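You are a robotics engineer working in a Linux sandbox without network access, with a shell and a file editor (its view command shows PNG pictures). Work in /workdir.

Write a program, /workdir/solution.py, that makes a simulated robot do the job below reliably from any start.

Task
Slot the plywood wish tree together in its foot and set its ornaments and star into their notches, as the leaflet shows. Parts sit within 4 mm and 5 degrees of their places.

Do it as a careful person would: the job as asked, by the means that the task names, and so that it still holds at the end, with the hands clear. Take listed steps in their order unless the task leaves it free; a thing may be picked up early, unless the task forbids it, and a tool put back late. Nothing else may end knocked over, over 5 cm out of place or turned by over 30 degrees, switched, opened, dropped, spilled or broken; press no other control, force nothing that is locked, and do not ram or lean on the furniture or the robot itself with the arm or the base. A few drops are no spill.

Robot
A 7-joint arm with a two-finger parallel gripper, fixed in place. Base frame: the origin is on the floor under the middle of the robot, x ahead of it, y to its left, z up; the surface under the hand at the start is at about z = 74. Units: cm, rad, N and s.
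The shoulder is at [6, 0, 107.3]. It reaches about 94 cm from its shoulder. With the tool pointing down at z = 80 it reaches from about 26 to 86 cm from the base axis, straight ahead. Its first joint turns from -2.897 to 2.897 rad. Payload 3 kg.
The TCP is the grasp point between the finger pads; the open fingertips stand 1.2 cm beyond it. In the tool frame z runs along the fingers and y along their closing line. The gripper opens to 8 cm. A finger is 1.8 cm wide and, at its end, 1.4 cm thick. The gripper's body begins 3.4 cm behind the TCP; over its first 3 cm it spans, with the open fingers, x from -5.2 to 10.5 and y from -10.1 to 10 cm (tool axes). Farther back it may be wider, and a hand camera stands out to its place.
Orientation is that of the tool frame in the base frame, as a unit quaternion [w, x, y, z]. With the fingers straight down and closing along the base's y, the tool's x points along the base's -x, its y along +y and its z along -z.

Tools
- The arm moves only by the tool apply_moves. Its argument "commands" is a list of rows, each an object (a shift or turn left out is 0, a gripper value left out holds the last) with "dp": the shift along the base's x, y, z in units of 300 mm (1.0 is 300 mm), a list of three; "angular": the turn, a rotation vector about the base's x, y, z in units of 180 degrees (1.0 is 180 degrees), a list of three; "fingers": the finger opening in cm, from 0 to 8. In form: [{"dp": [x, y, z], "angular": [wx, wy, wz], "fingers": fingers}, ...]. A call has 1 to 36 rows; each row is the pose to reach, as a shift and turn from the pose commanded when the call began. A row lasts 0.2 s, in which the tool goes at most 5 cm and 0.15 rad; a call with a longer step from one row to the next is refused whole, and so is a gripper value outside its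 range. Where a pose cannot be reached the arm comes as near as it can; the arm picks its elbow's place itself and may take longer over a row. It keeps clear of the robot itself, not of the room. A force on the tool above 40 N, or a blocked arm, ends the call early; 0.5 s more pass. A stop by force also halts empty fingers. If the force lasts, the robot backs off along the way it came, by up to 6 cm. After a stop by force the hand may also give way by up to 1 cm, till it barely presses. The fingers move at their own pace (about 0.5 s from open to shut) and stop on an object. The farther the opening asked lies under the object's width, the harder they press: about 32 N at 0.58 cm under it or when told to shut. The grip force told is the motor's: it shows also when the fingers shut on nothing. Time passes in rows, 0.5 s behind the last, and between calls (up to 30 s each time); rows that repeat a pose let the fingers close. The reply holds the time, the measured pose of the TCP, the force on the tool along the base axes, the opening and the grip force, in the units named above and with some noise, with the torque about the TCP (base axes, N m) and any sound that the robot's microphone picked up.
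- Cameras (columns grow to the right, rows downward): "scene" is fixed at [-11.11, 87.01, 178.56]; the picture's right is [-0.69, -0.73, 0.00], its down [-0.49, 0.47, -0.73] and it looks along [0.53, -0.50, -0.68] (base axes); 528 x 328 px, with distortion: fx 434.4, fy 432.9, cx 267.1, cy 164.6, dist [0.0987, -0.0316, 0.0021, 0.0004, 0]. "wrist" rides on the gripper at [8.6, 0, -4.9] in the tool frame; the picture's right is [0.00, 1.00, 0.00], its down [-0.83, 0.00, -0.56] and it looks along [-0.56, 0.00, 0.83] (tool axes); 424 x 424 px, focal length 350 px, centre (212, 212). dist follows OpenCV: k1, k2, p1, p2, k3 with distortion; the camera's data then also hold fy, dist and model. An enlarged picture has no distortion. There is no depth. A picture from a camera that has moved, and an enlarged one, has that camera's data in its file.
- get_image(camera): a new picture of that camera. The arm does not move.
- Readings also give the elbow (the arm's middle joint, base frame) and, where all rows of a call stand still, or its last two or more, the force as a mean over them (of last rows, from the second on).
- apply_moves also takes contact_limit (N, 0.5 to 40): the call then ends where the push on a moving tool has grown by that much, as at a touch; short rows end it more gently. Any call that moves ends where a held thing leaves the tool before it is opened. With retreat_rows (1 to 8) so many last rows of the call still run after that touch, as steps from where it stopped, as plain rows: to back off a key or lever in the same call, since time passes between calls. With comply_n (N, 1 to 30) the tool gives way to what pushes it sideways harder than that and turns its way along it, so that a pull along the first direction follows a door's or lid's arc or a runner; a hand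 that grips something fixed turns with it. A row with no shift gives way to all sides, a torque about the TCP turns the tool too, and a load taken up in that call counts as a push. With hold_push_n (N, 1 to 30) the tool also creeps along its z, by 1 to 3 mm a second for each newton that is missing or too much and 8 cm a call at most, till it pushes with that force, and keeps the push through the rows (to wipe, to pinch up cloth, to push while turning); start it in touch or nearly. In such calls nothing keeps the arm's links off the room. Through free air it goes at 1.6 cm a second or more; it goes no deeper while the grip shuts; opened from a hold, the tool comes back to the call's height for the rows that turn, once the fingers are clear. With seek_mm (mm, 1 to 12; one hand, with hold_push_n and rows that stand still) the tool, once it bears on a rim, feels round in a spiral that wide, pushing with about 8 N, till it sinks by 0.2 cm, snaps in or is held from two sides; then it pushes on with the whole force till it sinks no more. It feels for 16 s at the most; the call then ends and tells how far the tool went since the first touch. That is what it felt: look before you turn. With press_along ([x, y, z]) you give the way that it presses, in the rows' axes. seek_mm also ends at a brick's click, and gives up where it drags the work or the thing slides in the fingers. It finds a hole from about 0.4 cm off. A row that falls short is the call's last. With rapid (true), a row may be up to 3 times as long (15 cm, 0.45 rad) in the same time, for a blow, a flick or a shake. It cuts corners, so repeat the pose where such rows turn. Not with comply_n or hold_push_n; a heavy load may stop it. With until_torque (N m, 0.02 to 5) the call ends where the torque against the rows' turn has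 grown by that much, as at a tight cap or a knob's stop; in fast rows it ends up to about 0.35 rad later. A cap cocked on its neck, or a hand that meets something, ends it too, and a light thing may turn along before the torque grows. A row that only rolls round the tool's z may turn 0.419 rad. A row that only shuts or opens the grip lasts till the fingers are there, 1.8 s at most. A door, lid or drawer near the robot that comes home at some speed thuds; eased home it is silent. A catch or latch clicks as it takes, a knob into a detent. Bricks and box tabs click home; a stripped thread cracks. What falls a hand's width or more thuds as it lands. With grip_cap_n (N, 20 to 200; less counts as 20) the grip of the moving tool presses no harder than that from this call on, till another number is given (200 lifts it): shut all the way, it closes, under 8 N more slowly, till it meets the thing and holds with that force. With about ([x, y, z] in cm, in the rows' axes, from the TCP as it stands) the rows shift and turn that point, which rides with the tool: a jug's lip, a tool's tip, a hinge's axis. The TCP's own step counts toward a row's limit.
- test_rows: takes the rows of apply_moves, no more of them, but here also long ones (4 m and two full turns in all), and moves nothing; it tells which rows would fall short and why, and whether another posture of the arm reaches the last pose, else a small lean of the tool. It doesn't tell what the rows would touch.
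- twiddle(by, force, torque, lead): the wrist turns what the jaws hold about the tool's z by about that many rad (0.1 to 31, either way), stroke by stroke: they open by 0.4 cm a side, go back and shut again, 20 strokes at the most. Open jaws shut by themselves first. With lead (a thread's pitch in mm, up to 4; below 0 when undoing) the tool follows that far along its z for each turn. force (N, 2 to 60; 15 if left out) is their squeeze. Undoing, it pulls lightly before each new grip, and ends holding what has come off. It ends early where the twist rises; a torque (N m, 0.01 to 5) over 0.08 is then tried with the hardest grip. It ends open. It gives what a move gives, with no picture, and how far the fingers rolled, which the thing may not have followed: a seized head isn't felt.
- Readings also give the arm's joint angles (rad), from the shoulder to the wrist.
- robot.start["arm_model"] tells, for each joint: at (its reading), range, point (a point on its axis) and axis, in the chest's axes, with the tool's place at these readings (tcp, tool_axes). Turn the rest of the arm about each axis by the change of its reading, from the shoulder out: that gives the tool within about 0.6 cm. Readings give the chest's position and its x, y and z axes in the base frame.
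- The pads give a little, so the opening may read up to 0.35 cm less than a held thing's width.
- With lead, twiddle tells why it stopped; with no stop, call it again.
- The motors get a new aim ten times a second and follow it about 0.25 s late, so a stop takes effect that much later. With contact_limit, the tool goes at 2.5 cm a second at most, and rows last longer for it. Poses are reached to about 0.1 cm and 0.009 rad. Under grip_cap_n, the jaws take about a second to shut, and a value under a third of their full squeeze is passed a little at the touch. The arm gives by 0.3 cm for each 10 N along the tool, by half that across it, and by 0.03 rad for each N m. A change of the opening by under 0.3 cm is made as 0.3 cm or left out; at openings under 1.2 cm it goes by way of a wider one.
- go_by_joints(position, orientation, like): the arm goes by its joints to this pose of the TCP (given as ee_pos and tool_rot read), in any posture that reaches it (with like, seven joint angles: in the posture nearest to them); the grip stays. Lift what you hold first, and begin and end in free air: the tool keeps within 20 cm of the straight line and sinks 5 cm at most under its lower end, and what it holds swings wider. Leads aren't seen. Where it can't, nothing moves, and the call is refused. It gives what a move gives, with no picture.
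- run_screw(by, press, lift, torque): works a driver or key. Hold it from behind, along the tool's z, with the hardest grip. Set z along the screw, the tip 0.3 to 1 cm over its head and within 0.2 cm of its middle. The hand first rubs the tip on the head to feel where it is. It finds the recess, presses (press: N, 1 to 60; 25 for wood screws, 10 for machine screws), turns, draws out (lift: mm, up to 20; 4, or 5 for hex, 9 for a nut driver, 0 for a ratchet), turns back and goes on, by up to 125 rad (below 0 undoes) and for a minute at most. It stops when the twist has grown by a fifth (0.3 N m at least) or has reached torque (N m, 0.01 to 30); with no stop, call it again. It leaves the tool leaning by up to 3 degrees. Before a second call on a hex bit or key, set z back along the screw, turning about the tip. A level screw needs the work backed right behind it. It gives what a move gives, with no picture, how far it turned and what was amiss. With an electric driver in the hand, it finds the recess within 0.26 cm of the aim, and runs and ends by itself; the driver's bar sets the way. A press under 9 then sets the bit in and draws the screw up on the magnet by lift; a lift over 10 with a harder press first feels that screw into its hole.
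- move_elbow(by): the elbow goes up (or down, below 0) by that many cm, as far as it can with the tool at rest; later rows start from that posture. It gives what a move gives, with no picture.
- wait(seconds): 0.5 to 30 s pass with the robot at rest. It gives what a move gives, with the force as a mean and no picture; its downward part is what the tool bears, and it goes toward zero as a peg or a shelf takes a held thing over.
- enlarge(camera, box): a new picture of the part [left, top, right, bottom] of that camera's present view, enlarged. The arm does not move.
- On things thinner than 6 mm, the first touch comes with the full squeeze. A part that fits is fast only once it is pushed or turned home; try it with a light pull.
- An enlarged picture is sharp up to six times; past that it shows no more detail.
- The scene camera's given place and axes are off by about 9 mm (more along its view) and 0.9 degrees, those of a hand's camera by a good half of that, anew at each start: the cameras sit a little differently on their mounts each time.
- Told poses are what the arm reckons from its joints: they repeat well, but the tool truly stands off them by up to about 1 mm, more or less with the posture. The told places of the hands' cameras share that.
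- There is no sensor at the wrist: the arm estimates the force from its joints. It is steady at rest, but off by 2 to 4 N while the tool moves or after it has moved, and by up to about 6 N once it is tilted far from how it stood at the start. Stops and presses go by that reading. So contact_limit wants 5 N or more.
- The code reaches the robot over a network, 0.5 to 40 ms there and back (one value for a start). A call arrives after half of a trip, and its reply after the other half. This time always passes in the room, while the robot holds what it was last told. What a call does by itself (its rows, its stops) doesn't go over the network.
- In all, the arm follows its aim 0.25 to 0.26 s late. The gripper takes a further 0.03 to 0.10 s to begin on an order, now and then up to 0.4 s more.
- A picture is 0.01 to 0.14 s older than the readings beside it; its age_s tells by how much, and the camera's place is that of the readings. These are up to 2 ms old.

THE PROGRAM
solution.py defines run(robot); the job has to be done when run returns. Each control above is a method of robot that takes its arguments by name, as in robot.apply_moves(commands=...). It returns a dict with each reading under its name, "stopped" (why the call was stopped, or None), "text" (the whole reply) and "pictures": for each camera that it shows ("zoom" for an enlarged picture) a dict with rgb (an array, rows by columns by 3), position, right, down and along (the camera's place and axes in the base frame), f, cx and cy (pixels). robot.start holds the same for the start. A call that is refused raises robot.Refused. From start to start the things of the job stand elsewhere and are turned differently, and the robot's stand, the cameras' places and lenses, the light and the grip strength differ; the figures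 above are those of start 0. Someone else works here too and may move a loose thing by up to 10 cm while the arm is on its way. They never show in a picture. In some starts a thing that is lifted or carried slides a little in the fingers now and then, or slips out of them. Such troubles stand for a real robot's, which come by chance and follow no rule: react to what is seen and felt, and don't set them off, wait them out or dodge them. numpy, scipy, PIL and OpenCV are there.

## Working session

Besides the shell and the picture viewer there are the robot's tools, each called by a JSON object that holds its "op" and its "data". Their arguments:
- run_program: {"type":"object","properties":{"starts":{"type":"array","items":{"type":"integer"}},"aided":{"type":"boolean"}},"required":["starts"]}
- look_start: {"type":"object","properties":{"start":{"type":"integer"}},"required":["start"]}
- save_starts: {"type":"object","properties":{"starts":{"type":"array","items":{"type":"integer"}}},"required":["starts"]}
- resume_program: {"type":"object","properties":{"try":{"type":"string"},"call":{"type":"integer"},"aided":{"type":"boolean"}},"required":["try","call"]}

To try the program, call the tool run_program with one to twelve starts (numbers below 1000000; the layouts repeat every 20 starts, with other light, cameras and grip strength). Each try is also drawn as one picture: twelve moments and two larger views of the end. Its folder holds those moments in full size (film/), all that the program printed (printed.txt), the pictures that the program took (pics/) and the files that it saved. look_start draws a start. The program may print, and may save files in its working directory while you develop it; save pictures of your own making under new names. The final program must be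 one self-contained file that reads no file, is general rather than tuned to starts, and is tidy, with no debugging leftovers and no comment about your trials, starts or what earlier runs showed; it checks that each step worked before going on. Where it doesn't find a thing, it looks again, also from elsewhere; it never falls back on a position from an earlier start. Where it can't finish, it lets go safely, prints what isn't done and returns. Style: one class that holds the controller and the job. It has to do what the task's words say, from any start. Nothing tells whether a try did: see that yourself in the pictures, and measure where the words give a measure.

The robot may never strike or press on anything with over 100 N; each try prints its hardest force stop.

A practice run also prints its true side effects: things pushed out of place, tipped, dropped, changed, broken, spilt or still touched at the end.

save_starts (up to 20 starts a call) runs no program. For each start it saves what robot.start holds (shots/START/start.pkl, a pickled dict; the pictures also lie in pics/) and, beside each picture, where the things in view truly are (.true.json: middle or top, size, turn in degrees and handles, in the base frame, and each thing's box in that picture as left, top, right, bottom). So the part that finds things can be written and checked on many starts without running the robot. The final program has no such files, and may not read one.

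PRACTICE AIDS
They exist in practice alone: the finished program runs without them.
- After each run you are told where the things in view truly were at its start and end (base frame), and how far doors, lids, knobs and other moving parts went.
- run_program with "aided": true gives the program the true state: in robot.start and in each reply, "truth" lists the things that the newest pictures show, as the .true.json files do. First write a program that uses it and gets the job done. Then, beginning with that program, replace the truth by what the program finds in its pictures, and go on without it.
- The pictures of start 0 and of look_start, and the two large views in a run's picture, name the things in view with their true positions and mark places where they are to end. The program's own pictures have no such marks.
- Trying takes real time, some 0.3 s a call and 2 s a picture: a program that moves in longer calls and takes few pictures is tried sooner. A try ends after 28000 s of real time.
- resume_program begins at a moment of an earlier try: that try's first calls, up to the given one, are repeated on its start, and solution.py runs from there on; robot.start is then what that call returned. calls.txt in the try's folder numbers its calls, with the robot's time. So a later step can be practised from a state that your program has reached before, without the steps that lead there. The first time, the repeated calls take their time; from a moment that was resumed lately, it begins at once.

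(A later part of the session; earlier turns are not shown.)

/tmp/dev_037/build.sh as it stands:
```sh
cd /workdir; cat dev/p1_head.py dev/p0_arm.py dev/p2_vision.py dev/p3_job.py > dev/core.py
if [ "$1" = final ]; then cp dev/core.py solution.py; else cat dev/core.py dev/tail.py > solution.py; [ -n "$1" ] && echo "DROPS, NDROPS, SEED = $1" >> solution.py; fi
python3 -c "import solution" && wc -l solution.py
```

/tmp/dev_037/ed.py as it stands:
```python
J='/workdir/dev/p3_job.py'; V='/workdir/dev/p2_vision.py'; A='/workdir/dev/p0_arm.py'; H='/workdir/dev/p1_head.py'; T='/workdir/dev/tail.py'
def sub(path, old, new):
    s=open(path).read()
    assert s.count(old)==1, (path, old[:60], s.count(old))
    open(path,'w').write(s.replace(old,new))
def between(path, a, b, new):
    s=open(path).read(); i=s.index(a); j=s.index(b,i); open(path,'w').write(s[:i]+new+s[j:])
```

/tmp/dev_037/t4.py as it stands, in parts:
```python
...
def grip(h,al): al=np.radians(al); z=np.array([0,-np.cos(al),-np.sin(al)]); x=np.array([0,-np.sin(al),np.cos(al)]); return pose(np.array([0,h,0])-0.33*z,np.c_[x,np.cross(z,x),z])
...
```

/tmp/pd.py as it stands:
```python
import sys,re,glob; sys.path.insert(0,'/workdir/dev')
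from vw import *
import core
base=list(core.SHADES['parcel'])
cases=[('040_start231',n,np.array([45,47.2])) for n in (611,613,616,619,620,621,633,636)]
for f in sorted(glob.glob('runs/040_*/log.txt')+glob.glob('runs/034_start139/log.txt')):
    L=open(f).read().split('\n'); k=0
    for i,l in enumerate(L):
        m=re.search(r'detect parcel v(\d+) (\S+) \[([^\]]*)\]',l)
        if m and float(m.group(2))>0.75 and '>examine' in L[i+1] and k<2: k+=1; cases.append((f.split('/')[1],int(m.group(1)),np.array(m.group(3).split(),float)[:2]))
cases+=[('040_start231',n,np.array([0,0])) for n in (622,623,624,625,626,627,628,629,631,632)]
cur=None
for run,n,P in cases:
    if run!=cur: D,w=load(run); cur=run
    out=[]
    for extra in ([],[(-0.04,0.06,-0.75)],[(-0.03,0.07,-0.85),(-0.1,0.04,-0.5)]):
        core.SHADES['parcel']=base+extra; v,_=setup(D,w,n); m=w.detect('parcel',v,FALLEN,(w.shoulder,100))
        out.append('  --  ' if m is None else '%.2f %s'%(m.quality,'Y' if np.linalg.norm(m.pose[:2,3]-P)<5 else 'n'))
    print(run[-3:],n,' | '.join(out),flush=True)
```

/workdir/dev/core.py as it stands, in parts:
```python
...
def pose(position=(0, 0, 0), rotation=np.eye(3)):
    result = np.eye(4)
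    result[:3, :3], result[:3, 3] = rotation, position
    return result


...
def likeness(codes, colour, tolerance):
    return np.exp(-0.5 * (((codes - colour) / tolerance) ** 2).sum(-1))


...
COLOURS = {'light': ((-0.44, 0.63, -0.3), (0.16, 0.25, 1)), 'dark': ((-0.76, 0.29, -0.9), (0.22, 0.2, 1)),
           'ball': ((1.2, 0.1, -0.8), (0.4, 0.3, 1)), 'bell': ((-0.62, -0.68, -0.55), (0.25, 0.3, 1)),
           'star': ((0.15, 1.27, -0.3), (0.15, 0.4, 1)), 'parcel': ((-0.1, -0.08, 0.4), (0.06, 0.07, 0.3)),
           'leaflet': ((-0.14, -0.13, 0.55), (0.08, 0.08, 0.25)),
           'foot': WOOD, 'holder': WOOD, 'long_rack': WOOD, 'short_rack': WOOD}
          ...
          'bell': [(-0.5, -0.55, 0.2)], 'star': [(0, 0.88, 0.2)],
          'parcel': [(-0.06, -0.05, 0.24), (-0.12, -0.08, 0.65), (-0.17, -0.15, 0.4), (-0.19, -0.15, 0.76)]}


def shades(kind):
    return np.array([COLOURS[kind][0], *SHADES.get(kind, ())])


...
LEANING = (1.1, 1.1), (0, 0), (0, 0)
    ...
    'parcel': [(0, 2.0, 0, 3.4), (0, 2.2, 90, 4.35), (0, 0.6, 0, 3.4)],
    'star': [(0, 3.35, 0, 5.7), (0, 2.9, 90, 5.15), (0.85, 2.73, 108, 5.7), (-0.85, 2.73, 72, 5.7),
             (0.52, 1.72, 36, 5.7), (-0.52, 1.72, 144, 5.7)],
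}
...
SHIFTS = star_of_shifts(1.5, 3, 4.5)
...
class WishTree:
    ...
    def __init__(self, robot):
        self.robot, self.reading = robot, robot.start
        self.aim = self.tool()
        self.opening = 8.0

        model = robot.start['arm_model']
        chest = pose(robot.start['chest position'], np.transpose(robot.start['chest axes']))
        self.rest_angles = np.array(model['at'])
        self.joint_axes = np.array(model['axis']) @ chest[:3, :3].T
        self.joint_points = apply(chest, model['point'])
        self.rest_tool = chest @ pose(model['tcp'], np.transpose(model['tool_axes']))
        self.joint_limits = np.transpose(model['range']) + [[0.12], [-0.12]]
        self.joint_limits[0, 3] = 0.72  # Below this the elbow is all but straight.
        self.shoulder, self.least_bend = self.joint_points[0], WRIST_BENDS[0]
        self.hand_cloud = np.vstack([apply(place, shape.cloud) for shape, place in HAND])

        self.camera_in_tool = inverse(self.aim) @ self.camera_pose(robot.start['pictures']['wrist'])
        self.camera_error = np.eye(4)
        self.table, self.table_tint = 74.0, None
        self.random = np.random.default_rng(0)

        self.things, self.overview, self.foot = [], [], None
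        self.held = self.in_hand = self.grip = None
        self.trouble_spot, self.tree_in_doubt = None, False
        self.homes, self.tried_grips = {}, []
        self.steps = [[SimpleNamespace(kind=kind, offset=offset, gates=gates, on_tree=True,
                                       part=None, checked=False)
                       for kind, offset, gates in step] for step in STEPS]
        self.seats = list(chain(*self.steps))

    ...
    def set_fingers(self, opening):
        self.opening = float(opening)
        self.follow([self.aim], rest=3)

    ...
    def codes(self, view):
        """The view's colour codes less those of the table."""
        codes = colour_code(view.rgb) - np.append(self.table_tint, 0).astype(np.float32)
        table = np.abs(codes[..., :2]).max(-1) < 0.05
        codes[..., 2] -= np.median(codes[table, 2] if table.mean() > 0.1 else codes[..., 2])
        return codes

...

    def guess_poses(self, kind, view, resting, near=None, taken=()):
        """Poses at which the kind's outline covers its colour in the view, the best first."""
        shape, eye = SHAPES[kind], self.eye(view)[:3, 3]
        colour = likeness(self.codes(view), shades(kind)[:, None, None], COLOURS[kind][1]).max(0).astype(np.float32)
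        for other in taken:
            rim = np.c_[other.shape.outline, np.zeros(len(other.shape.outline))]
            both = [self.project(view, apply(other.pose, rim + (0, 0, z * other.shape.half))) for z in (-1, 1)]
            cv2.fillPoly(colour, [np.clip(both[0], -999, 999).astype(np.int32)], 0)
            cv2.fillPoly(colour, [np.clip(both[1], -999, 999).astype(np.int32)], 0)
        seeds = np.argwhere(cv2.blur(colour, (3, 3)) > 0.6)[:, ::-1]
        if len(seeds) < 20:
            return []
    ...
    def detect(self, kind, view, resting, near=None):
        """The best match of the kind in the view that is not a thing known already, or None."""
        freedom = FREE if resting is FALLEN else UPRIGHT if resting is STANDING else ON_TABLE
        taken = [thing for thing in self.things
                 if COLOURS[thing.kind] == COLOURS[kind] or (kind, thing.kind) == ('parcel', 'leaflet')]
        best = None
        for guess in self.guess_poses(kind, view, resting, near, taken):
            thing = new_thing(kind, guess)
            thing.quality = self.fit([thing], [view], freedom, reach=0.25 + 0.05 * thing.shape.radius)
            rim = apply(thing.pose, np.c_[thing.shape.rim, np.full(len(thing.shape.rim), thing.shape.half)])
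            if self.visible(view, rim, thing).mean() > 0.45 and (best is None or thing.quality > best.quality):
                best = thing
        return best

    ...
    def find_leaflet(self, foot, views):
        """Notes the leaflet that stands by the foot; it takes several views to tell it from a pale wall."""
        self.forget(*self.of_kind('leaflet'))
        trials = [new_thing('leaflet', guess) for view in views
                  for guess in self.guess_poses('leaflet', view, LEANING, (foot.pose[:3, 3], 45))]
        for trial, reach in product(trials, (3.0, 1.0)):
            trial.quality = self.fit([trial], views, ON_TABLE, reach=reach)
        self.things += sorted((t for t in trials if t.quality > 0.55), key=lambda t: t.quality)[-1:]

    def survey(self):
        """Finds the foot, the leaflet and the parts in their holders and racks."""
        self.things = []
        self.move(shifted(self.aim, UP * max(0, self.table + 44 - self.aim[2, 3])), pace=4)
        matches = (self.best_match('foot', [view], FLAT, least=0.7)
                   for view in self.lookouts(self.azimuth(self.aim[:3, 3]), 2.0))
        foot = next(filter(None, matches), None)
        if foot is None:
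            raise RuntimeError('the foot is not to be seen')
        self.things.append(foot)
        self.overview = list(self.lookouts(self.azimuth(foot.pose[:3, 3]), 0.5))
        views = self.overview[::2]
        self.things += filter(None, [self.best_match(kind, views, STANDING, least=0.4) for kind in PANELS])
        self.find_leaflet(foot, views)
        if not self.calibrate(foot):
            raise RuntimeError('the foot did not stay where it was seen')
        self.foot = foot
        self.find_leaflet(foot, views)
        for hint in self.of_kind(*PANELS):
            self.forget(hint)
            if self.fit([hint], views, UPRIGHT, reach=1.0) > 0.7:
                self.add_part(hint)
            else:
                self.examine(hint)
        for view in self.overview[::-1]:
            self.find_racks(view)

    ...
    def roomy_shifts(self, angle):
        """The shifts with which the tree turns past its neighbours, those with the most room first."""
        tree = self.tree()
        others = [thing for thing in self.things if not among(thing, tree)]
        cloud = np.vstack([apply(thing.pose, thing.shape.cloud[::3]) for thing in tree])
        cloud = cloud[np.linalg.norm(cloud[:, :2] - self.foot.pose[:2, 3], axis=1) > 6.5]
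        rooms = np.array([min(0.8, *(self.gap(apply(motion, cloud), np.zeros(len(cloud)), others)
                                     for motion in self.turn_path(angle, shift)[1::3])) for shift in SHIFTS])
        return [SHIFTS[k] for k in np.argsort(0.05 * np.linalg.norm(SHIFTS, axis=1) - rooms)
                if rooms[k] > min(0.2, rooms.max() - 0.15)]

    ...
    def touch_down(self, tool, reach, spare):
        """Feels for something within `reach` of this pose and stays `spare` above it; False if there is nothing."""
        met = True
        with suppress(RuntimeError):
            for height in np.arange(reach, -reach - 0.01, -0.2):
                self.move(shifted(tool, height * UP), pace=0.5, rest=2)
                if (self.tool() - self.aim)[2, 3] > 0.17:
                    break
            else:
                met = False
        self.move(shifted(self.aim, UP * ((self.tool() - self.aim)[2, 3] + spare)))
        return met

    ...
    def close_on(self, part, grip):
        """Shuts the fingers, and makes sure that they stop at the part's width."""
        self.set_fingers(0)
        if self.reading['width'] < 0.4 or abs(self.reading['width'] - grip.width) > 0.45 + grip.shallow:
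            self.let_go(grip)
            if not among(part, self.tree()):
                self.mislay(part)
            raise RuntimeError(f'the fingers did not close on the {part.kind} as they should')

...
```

```bash
cd /workdir && cat > /tmp/e.py <<'E'
from ed import *
sub(H,'''(-0.19, -0.15, 0.76)]}
''','''(-0.19, -0.15, 0.76)]}
GREY = np.array([(-0.03, 0.07, -0.85), (-0.1, 0.04, -0.5)])  # A parcel that faces away from the light.
''')
sub(V,'''    def guess_poses(self, kind, view, resting, near=None, taken=()):
        """Poses at which the kind's outline covers its colour in the view, the best first."""''','''    def guess_poses(self, kind, hues, view, resting, near=None, taken=()):
        """Poses at which the kind's outline covers one of the hues in the view, the best first."""''')
sub(V,"likeness(self.codes(view), shades(kind)[:, None, None], COLOURS","likeness(self.codes(view), hues[:, None, None], COLOURS")
sub(V,'''        for guess in self.guess_poses(kind, view, resting, near, taken):
''','''        palettes = [shades(kind)] + [GREY] * (kind == 'parcel')
        for guess in chain(*(self.guess_poses(kind, hues, view, resting, near, taken) for hues in palettes)):
''')
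sub(J,"self.guess_poses('leaflet', view, LEANING, (foot.pose[:3, 3], 45))]","self.guess_poses('leaflet', shades('leaflet'), view, LEANING, (foot.pose[:3, 3], 45))]")
sub(H,"""    'star': [(0, 3.35, 0, 5.7), (0, 2.9, 90, 5.15), (0.85, 2.73, 108, 5.7), (-0.85, 2.73, 72, 5.7),
             (0.52, 1.72, 36, 5.7), (-0.52, 1.72, 144, 5.7)],""","""    'star': [(0, 3.35, 0, 5.7), (0.85, 2.73, 108, 5.7), (-0.85, 2.73, 72, 5.7), (0.52, 1.72, 36, 5.7),
             (-0.52, 1.72, 144, 5.7), (0, 2.9, 90, 5.15)],""")
sub(J,'''        self.set_fingers(0)
        if self.reading['width'] < 0.4 or abs(self.reading['width'] - grip.width) > 0.45 + grip.shallow:
''','''        with suppress(RuntimeError):
            self.set_fingers(0)
        width = self.reading['width']
        if self.reading['stopped'] or width < 0.4 or abs(width - grip.width) > 0.45 + grip.shallow:
''')
sub(J,'''        """The shifts with which the tree turns past its neighbours, those with the most room first."""
        tree = self.tree()
''','''        """The shifts with which the tree turns past its neighbours and stays near its site, the roomiest first."""
        tree, strayed = self.tree(), self.foot.pose[:3, 3] - self.site
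        shifts = [shift for shift in SHIFTS if np.linalg.norm(strayed + shift) <= max(8, np.linalg.norm(strayed))]
''')
sub(J,'''[1::3])) for shift in SHIFTS])
        return [SHIFTS[k] for k in np.argsort(0.05 * np.linalg.norm(SHIFTS, axis=1) - rooms)''','''[1::3])) for shift in shifts])
        return [shifts[k] for k in np.argsort(0.05 * np.linalg.norm(shifts, axis=1) - rooms)''')
sub(J,'''        self.foot = foot
''','''        self.foot, self.site = foot, foot.pose[:3, 3]
''')
sub(A,"self.things, self.overview, self.foot = [], [], None","self.things, self.overview, self.foot, self.site = [], [], None, None")
E
PYTHONPATH=dev python3 /tmp/e.py && sh dev/build.sh && awk 'length>120' dev/core.py; grep -n "foot" dev/sim.py dev/simp.py | cut -c1-170 | head; sed -i 's/for extra in (.*):/for extra in ([],):/' /tmp/pd.py; OMP_NUM_THREADS=1 timeout 570 python3 /tmp/pd.py | paste - - - - - -
```

```text
1903 solution.py
dev/sim.py:20:        s.reading=dict(s.reading); s.table=L['table']; s.table_tint=L['tint']; s.things=[new_thing(*t) for t in L['things']]; s.foot=s.of_kind('foot')[0]
dev/simp.py:8:    a,b=p.pose[:3,3],s.foot.pose[:3,3]; p.stand=None
231 611 0.86 Y	231 613 0.88 Y	231 616 0.60 Y	231 619 0.80 Y	231 620 0.76 Y	231 621 0.65 Y
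231 633 0.00 n	231 636 0.77 Y	139 96 0.82 Y	203 184 0.97 Y	203 201 1.00 Y	216 137 0.55 n
220 106 0.99 Y	224 99 0.93 Y	224 122 0.86 Y	228 99 0.92 Y	228 116 0.98 Y	231 151 0.98 Y
231 191 0.95 Y	235 105 1.00 Y	235 131 0.99 Y	239 86 0.98 Y	239 105 0.99 Y	231 622 0.36 n
231 623 0.18 n	231 624 0.29 n	231 625   --  	231 626 0.48 n	231 627   --  	231 628 0.29 n
231 629 0.00 n	231 631 0.29 n	231 632 0.17 n			
```

```bash
cd /workdir && ls dev && cat dev/build.sh && wc -l dev/p*.py solution.py && diff -r /tmp/dev_037 dev -x '*.png' -x '__pycache__' -x core.py -q
```

```text
base.py
bias.py
build.sh
collect.py
core.py
crops.py
ed.py
explore1.py
hand.py
layouts.pkl
lg.sh
m.png
m2.png
mont.py
off.py
p0_arm.py
p1_head.py
p2_vision.py
p3_job.py
pts.pkl
r_o3.png
r_o4.png
r_o5.png
r_o7.png
r_p1.png
r_p2.png
reach.py
rect.py
rf.py
rf2.py
seatoff.py
sheet0.png
sheet1.png
sim.py
simp.py
sinks.py
slips.py
state.py
stats.py
story.py
t1.py
t2.py
t3.py
t4.py
t5.py
tail.py
vw.py
wsheet.png
z.py
cd /workdir; cat dev/p1_head.py dev/p0_arm.py dev/p2_vision.py dev/p3_job.py > dev/core.py
if [ "$1" = final ]; then cp dev/core.py solution.py; else cat dev/core.py dev/tail.py > solution.py; [ -n "$1" ] && echo "DROPS, NDROPS, SEED = $1" >> solution.py; fi
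python3 -c "import solution" && wc -l solution.py
   259 dev/p0_arm.py
   334 dev/p1_head.py
   258 dev/p2_vision.py
   970 dev/p3_job.py
  1903 solution.py
  3724 total
Files /tmp/dev_037/p0_arm.py and dev/p0_arm.py differ
Files /tmp/dev_037/p1_head.py and dev/p1_head.py differ
Files /tmp/dev_037/p2_vision.py and dev/p2_vision.py differ
Files /tmp/dev_037/p3_job.py and dev/p3_job.py differ
```

```bash
cd /workdir && cat dev/p1_head.py
```

```text
"""Slots the plywood wish tree together and sets its ornaments and star, as the leaflet shows.

Every thing is a flat slab of known outline. The wrist camera finds a slab by its colour and
measures it by laying the outline on the picture's edges: on the table, in the hand and on the
tree. Parts are held by their cut edges, which keeps the wide hand off the tree and turns their
face to the camera. The tree is turned on the table to bring its far branches within reach.

Units are cm and rad; poses are 4 x 4 matrices in the base frame. In a part's own frame x runs
across it, y up from its lower end and z out of its face.
"""
from contextlib import suppress
from itertools import chain, islice, product
from types import SimpleNamespace

import cv2
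import numpy as np
from scipy.optimize import least_squares
from scipy.spatial.transform import Rotation

UP = np.array([0.0, 0.0, 1.0])
SDF_CELL = 0.05


def pose(position=(0, 0, 0), rotation=np.eye(3)):
    result = np.eye(4)
    result[:3, :3], result[:3, 3] = rotation, position
    return result


def turn(axis, angle):
    return pose(rotation=Rotation.from_euler(axis, angle).as_matrix())


def inverse(frame):
    return pose(-frame[:3, :3].T @ frame[:3, 3], frame[:3, :3].T)


def apply(frame, points):
    return np.asarray(points, float) @ frame[:3, :3].T + frame[:3, 3]


def rotation_vector(matrix):
    return Rotation.from_matrix(matrix[:3, :3]).as_rotvec()


def rotation_matrix(vector):
    return cv2.Rodrigues(np.asarray(vector, float))[0]


def shifted(frame, shift):
    return pose(shift) @ frame


def wrap(angle):
    return (angle + np.pi) % (2 * np.pi) - np.pi


def bearing(vector):
    return np.arctan2(vector[1], vector[0])


def level(frame, height):
    """The frame's place and heading, at this height and with its z straight up."""
    return pose((*frame[:2, 3], height)) @ turn('z', bearing(frame[:3, 0]))


def mirrored(half):
    """The closed outline of a symmetric part from its right half, listed from the bottom up."""
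    return half + [(-x, y) for x, y in reversed(half)]


def rectangle(width, height):
    return mirrored([(width / 2, -height / 2), (width / 2, height / 2)])


def slab(thickness, *loops, grain=0.5):
    """A flat shape from its outline (anticlockwise) and holes (clockwise).

    It holds points and outward normals along the rim, points inside the face, a cloud of
    surface points about `grain` apart, and a grid of signed distances to the outline.
    """
    loops = [np.array(loop, float) for loop in loops]
    rim, normals = [], []
    for loop in loops:
        for start, end in zip(loop, np.roll(loop, -1, axis=0)):
            length = np.linalg.norm(end - start)
            count = max(1, int(length / (grain / 5)))
            for share in (np.arange(count) + 0.5) / count if length > 0.12 else ():
                rim.append(start + share * (end - start))
                normals.append(np.array([end[1] - start[1], start[0] - end[0]]) / length)
    rim, corner = np.array(rim), loops[0].min(0) - 3
    face = np.zeros(((loops[0].max(0) + 3 - corner) / SDF_CELL).astype(int)[::-1], np.uint8)
    cv2.fillPoly(face, [np.round((loop - corner) / SDF_CELL).astype(np.int32) for loop in loops], 1)
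    distance = SDF_CELL * (cv2.distanceTransform(1 - face, cv2.DIST_L2, 5)
                           - cv2.distanceTransform(face, cv2.DIST_L2, 5))
    stride = int(grain / SDF_CELL)
    inner = np.argwhere(distance[::stride, ::stride] < -0.2)[:, ::-1] * stride * SDF_CELL + corner
    wall = np.vstack([rim[::5], *loops])
    layers = np.linspace(-0.5, 0.5, int(thickness / grain) + 2) * thickness
    cloud = [np.c_[points, np.full(len(points), z)]
             for points, heights in ((wall, layers), (inner[::2], layers[[0, -1]])) for z in heights]
    centre = np.append(inner.mean(0), 0)
    return SimpleNamespace(half=thickness / 2, outline=loops[0], rim=rim, normals=np.array(normals),
                           inner=inner, cloud=np.vstack(cloud), distance=distance, corner=corner,
                           centre=centre, radius=np.linalg.norm(wall - centre[:2], axis=1).max())


def outline_distance(shape, points):
    """Signed distance of points (x, y in the shape's frame) from its outline; below 0 inside."""
    cells = np.round((points[..., :2] - shape.corner) / SDF_CELL)
    within = np.clip(cells, 0, np.array(shape.distance.shape[::-1]) - 1).astype(int)
    return (shape.distance[within[..., 1], within[..., 0]]
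            + SDF_CELL * np.linalg.norm(cells - within, axis=-1))


def thin_out(count, most):
    return np.unique(np.linspace(0, count - 1, min(count, most)).astype(int))


def colour_code(rgb):
    """Red against green, green against blue, and brightness, all on a log scale."""
    logs = np.log(rgb + 8)
    return np.stack([logs[..., 0] - logs[..., 1], logs[..., 1] - logs[..., 2], logs.mean(-1)], -1)


def likeness(codes, colour, tolerance):
    return np.exp(-0.5 * (((codes - colour) / tolerance) ** 2).sum(-1))


def sample(image, pixels):
    pixels = np.nan_to_num(pixels).astype(np.float32)
    return cv2.remap(image, pixels[..., 0], pixels[..., 1], cv2.INTER_LINEAR)


# The kit. Both panels share their lower branches; each half outline starts on the middle line.
PLY = 0.6
LOWER_TIERS = [(10.8, 2.7), (10.8, 5.48), (9.73, 5.67), (9.53, 5.4), (9.53, 4.6), (8.87, 4.6), (8.87, 5.43),
               (8.6, 5.86), (7.8, 6.0), (4.4, 9.0), (7.2, 8.5), (7.2, 11.2)]
TOP_TIER = [(4.3, 11.7), (2.0, 14.2), (3.8, 13.9)]
CROSSING = 12.0  # The height about which the panels' slots embrace each other.
ORNAMENT_SLOT = [(0.33, 1.3), (0.33, 0.32), (0.54, 0)]
OUTLINES = {
    'light': [(3.8, 0), (4.0, 0.33), (4.0, 3.58), *LOWER_TIERS, (6.12, 11.39), (5.93, 11.12), (5.93, 10.3),
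              (5.27, 10.3), (5.27, 11.14), (5.02, 11.57), *TOP_TIER, (1.3, 16.6), (0.53, 16.6),
              (0.33, 16.28), (0.33, 9.2)],
    'dark': [(0.33, 9.22), (0.33, 0.37), (0.53, 0), (2.4, 0), (2.6, 0.35), (2.6, 3.6), *LOWER_TIERS, *TOP_TIER,
             (1.1, 18.0), (1.1, 20.3), (0.53, 20.3), (0.33, 19.98), (0.33, 19.2)],
    'ball': [*ORNAMENT_SLOT, (0.98, 0.1), (1.47, 0.47), (1.82, 0.93), (2.02, 1.41), (2.08, 1.93), (2.0, 2.6),
             (1.61, 3.32), (1.07, 3.76), (0.5, 4.0), (0.5, 4.5)],
    'bell': [*ORNAMENT_SLOT, (2.1, 0), (2.1, 0.4), (1.6, 1.1), (1.4, 2.8), (1.1, 3.5), (0.4, 3.9), (0.4, 4.5)],
    'parcel': [*ORNAMENT_SLOT, (1.7, 0), (1.7, 3.2), (0.5, 3.2), (1.3, 3.8), (1.0, 4.4), (0, 3.8)],
    'star': [(0.33, 2.0), (0.33, 1.0), (0.53, 0.72), (0.53, 0.57), (1.46, 0), (1.91, 0), (1.44, 1.97),
             (2.85, 3.18), (2.85, 3.51), (0.89, 3.66), (0.14, 5.47)],
}
CROSS = mirrored([(0.34, -2.68), (0.34, -0.34), (4.08, -0.34), (4.08, 0.34), (0.34, 0.34), (0.34, 2.68)])
SHAPES = {kind: slab(PLY, mirrored(half), grain=0.5 if kind in ('light', 'dark') else 0.25)
          for kind, half in OUTLINES.items()}
SHAPES.update(foot=slab(2.6, rectangle(14, 14), CROSS[::-1]), holder=slab(2.4, rectangle(12, 7)),
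              long_rack=slab(1.6, rectangle(26.4, 4.5)), short_rack=slab(1.6, rectangle(19.8, 4.5)),
              leaflet=slab(0.2, rectangle(42, 29.7), grain=2.0))

PANELS = 'light', 'dark'
ORNAMENTS = 'ball', 'bell', 'star', 'parcel'
RACK_SLOTS = {'long_rack': (-9.9, -3.3, 3.3, 9.9), 'short_rack': (-6.6, 0, 6.6)}


def new_thing(kind, place):
    return SimpleNamespace(kind=kind, shape=SHAPES[kind], pose=place, quality=0.0, stand=None)


def middle_of(thing):
    return apply(thing.pose, thing.shape.centre)


def among(thing, group):
    return any(thing is member for member in group)


# Face colours as colour codes less the table's, with their tolerances.
WOOD = (0.02, 0.16, 0.35), (0.1, 0.1, 0.2)
COLOURS = {'light': ((-0.44, 0.63, -0.3), (0.16, 0.25, 1)), 'dark': ((-0.76, 0.29, -0.9), (0.22, 0.2, 1)),
           'ball': ((1.2, 0.1, -0.8), (0.4, 0.3, 1)), 'bell': ((-0.62, -0.68, -0.55), (0.25, 0.3, 1)),
           'star': ((0.15, 1.27, -0.3), (0.15, 0.4, 1)), 'parcel': ((-0.1, -0.08, 0.4), (0.06, 0.07, 0.3)),
           'leaflet': ((-0.14, -0.13, 0.55), (0.08, 0.08, 0.25)),
           'foot': WOOD, 'holder': WOOD, 'long_rack': WOOD, 'short_rack': WOOD}

# A face is paler in full light, and the white parcel all but the table's colour in the shade.
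SHADES = {'light': [(-0.45, 0.46, 0.1)], 'dark': [(-0.66, 0.16, 0)], 'ball': [(0.8, -0.1, 0)],
          'bell': [(-0.5, -0.55, 0.2)], 'star': [(0, 0.88, 0.2)],
          'parcel': [(-0.06, -0.05, 0.24), (-0.12, -0.08, 0.65), (-0.17, -0.15, 0.4), (-0.19, -0.15, 0.76)]}
GREY = np.array([(-0.03, 0.07, -0.85), (-0.1, 0.04, -0.5)])  # A parcel that faces away from the light.


def shades(kind):
    return np.array([COLOURS[kind][0], *SHADES.get(kind, ())])


# Ways to rest: the ranges of the face's slope, of the turn in its plane and of the height over the table.
FLAT = (0, 0), (0, 0), (0, 0)
STANDING = (np.pi / 2, np.pi / 2), (0, 0), (0.75, 0.75)
LEANING = (1.1, 1.1), (0, 0), (0, 0)
FALLEN = (0, 1.6), (-np.pi, np.pi), (0, 2.6)

# How far a fit may shift and turn a thing, along and about the axes that are given with it.
ON_TABLE = 2, 2, 1, 0.01, 0.01, 0.3
UPRIGHT = 2, 2, 0.5, 0.02, 0.02, 0.3
FREE = 2, 2, 2, 0.3, 0.3, 0.3
IN_SLOT = 0.4, 0.4, 0.15, 0.04, 0.04, 0.08
IN_HAND = 0.5, 0.2, 0.5, 0.05, 0.1, 0.015
LYING = 1, 1, 0.03, 0.005, 0.005, 0.3
IN_SEAT = 0.5, 0.5, 0.5, 0.1, 0.1, 0.1
SWUNG = 2, 2, 0.15, 0.003, 0.003, 0.3
NUDGED = 1, 1, 0.1, 0.002, 0.002, 0.05
SLID = 1, 0.4, 1, 0.2, 0.2, 0.05

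# The hand, in the tool frame.
FINGER = slab(1.85, [(0, -3.4), (2.6, -3.4), (2.6, -2.3), (1.48, -0.55), (1.48, 1.2), (0, 1.2)], grain=0.3)
SIDE_ON = turn('x', np.pi / 2)
HAND = [(slab(20.5, mirrored([(3, -10.5), (2.5, -8), (1.85, -3.4)]), grain=1.0), SIDE_ON),
        (slab(2.8, [(-5.2, -8.2), (3, -10), (9, -8.4), (11, -6.9), (9.5, -4.8), (7.5, -6.1), (0, -4.4),
                    (-5.2, -4.4)], grain=0.7), SIDE_ON),
        (slab(3.5, [(8.8 * np.cos(a), 8.8 * np.sin(a)) for a in np.arange(12) * np.pi / 6], grain=1.5),
         pose((0, 0, -12.75))),
        (slab(14, [(5.5 * np.cos(a), 5.5 * np.sin(a)) for a in np.arange(12) * np.pi / 6], grain=1.5),
         pose((0, 0, -21)))]
PADDING = 0.5
WRIST_BENDS = 0.2, -0.4  # A straight wrist may flip over, so it is kept bent unless there is no other way.
DOWNWARD = turn('y', np.pi)
CAMERA_PITCH = 0.6
ACROSS = turn('y', np.pi / 2)
FACES = np.eye(4), turn('y', np.pi)

# Points on the finger pads (tool x, z) that a grip may use.
MIDDLE, TIP, CORNER = (0, 0.33), (0, 1.2), (-0.78, 1.06)
BEFORE_FACE = pose(rotation=[[0, -1, 0], [0, 0, -1], [1, 0, 0]])
SWIVEL, SLIDE = 0.95, 0.6  # How far a panel turns and slides between the fingers as it is stood up.


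def new_grip(tool, width, opening, shallow=False, rock=np.eye(4)):
    """A hold: the tool's pose on the part as it is taken, and as it is carried.

    A shallow hold reaches down to whatever the part lies on.
    """
    return SimpleNamespace(tool=tool, carried=tool, lever=0, width=width, opening=opening, shallow=shallow, rock=rock)


def lifted(place, grip):
    """Where the hand is when it has taken a part up from this pose."""
    raised = place @ turn('x', np.arctan2(place[2, 2], place[2, 1])) if grip.lever else place
    return shifted(raised @ grip.carried, 2.5 * UP)


def grips(height, pad, width, opening, tilts, rocks=(0,)):
    """Holds on a part's cut edges: the pads' point lies at the height and the camera is before the face.

    The hand leans toward the face by a tilt. A rock leans it sideways, and the part follows as the
    fingers close. Both are in degrees.
    """
    point = pose((0, height, 0))
    return [new_grip(point @ turn('x', np.radians(tilt)) @ BEFORE_FACE @ pose((-pad[0], 0, -pad[1])),
                     width, opening, pad is CORNER, point @ turn('z', np.radians(rock)) @ inverse(point))
            for rock, tilt in product(rocks, tilts)]


def lying_grips(*places):
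    """Slanted holds on a lying part, at a height and width each, from which it can still be set in."""
    return [grip for height, width in places
            for grip in grips(height, CORNER, width, min(8, width + 1), (50, 60))]


def raising_grip(height, width):
    """A hold from above on a lying panel, in which it swivels as it is stood up."""
    taken, carried = grips(height, (0, 0.9), width, min(8, width + 1), (90, 90 - np.degrees(SWIVEL)))
    taken.shallow, taken.carried, taken.lever = True, shifted(carried.tool, (0, -SLIDE, 0)), height
    return taken


# The holds from which each part can be set in, in order of preference. A bell's tapering body would
# be squeezed out of the fingers, so it is held by its cap.
ROCKS = 8, -8, 15, -15
GRIPS = {
    'light': grips(13.9, MIDDLE, 7.55, 8, (10, 20, 28, 36, 45, 52)) + [raising_grip(13.9, 7.55)],
    'dark': grips(19.15, MIDDLE, 2.2, 4, (0, 10, 20, 30, 40)) + [raising_grip(19.15, 2.2)],
    'ball': grips(2.15, MIDDLE, 4.15, 5.2, (30, 36)) + grips(3.98, TIP, 1.0, 2.2, (18, 26))
            + grips(4.08, TIP, 1.0, 2.2, (18,), ROCKS) + lying_grips((1.95, 4.15)),
    'bell': grips(3.98, TIP, 0.8, 2.2, (18, 26)) + grips(4.08, TIP, 0.8, 2.2, (18,), ROCKS)
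            + lying_grips((0.3, 4.2), (4.45, 0.8)),
    'parcel': grips(2.6, MIDDLE, 3.4, 4.2, (25, 18, 32)) + grips(2.6, MIDDLE, 3.4, 3.9, (25, 18))
              + lying_grips((2.3, 3.4)),
    'star': grips(3.35, MIDDLE, 5.7, 6.5, (10, 0, 20, 30)) + lying_grips((3.35, 5.7)),
}

# Pairs of opposite edges by which a fallen part can be moved: middle (x, y), direction in degrees, width.
BRANCH_ENDS = [(-10.3, 4.15, 90, 2.85), (10.3, 4.15, 90, 2.85)]
PINCHES = {
    'light': [(0, 13.9, 0, 7.55), *BRANCH_ENDS],
    'dark': [(0, 2.6, 0, 5.2), (0, 19.15, 0, 2.2), (0, 13.9, 0, 7.55), *BRANCH_ENDS],
    'ball': [(0, 1.95, 0, 4.15), (0, 2.25, 90, 4.5), (0, 1.95, 25, 4.15), (0, 1.95, -25, 4.15)],
    'bell': [(0, 2.25, 90, 4.5), (0, 0.2, 0, 4.2), (0, 4.8, 0, 0.8)],
    'parcel': [(0, 2.0, 0, 3.4), (0, 2.2, 90, 4.35), (0, 0.6, 0, 3.4)],
    'star': [(0, 3.35, 0, 5.7), (0.85, 2.73, 108, 5.7), (-0.85, 2.73, 72, 5.7), (0.52, 1.72, 36, 5.7),
             (-0.52, 1.72, 144, 5.7), (0, 2.9, 90, 5.15)],
}


# How the hand may lean from straight down, about its y and x, to shove a fallen part.
LEANS = (0, 0), (0.35, 0), (-0.35, 0), (0, 0.35), (0, -0.35), (-0.7, 0), (-0.35, 0.3), (-0.35, -0.3), (-1.0, 0)


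def turning_grip(top, tilt):
    """A hold on both faces of a panel's top, which does not twist out of the fingers."""
    return new_grip(pose((0, top - 2.1, 0)) @ ACROSS @ turn('x', np.radians(tilt)) @ BEFORE_FACE, PLY, 2.4)


def star_of_shifts(*lengths):
    return [np.zeros(3)] + [length * turn('z', k * np.pi / 4)[:3, 0] for length in lengths for k in range(8)]


# How the hand may step aside as it rises, a fallen part be shoved, and the tree be slid as it is turned.
SIDEWAYS = star_of_shifts(6)
PULLS = star_of_shifts(5)[1:]
SHIFTS = star_of_shifts(1.5, 3, 4.5)

# The leaflet's steps. A seat: the part, its pose on the foot, and the heights above that from which
# it is lined up, one for each slot that it has to enter on its way down.
ON_FOOT = {'light': pose((0, 0, -0.3)) @ SIDE_ON, 'dark': pose((0, 0, -0.3)) @ SIDE_ON @ ACROSS}
STEPS = [
    [('light', ON_FOOT['light'], (2.9,))],
    [('dark', ON_FOOT['dark'], (17.9, 10.5, 8.7, 2.9))],
    [(kind, ON_FOOT[panel] @ pose((x, 3.3, 0)) @ ACROSS, (3.5,))
     for kind, panel in (('bell', 'dark'), ('ball', 'light')) for x in (-9.2, 9.2)],
    [('parcel', ON_FOOT['light'] @ pose((x, 9.0, 0)) @ ACROSS, (3.5,)) for x in (-5.6, 5.6)],
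    [('star', ON_FOOT['dark'] @ pose((0, 17.2, 0)) @ ACROSS, (4.0,))],
]
```

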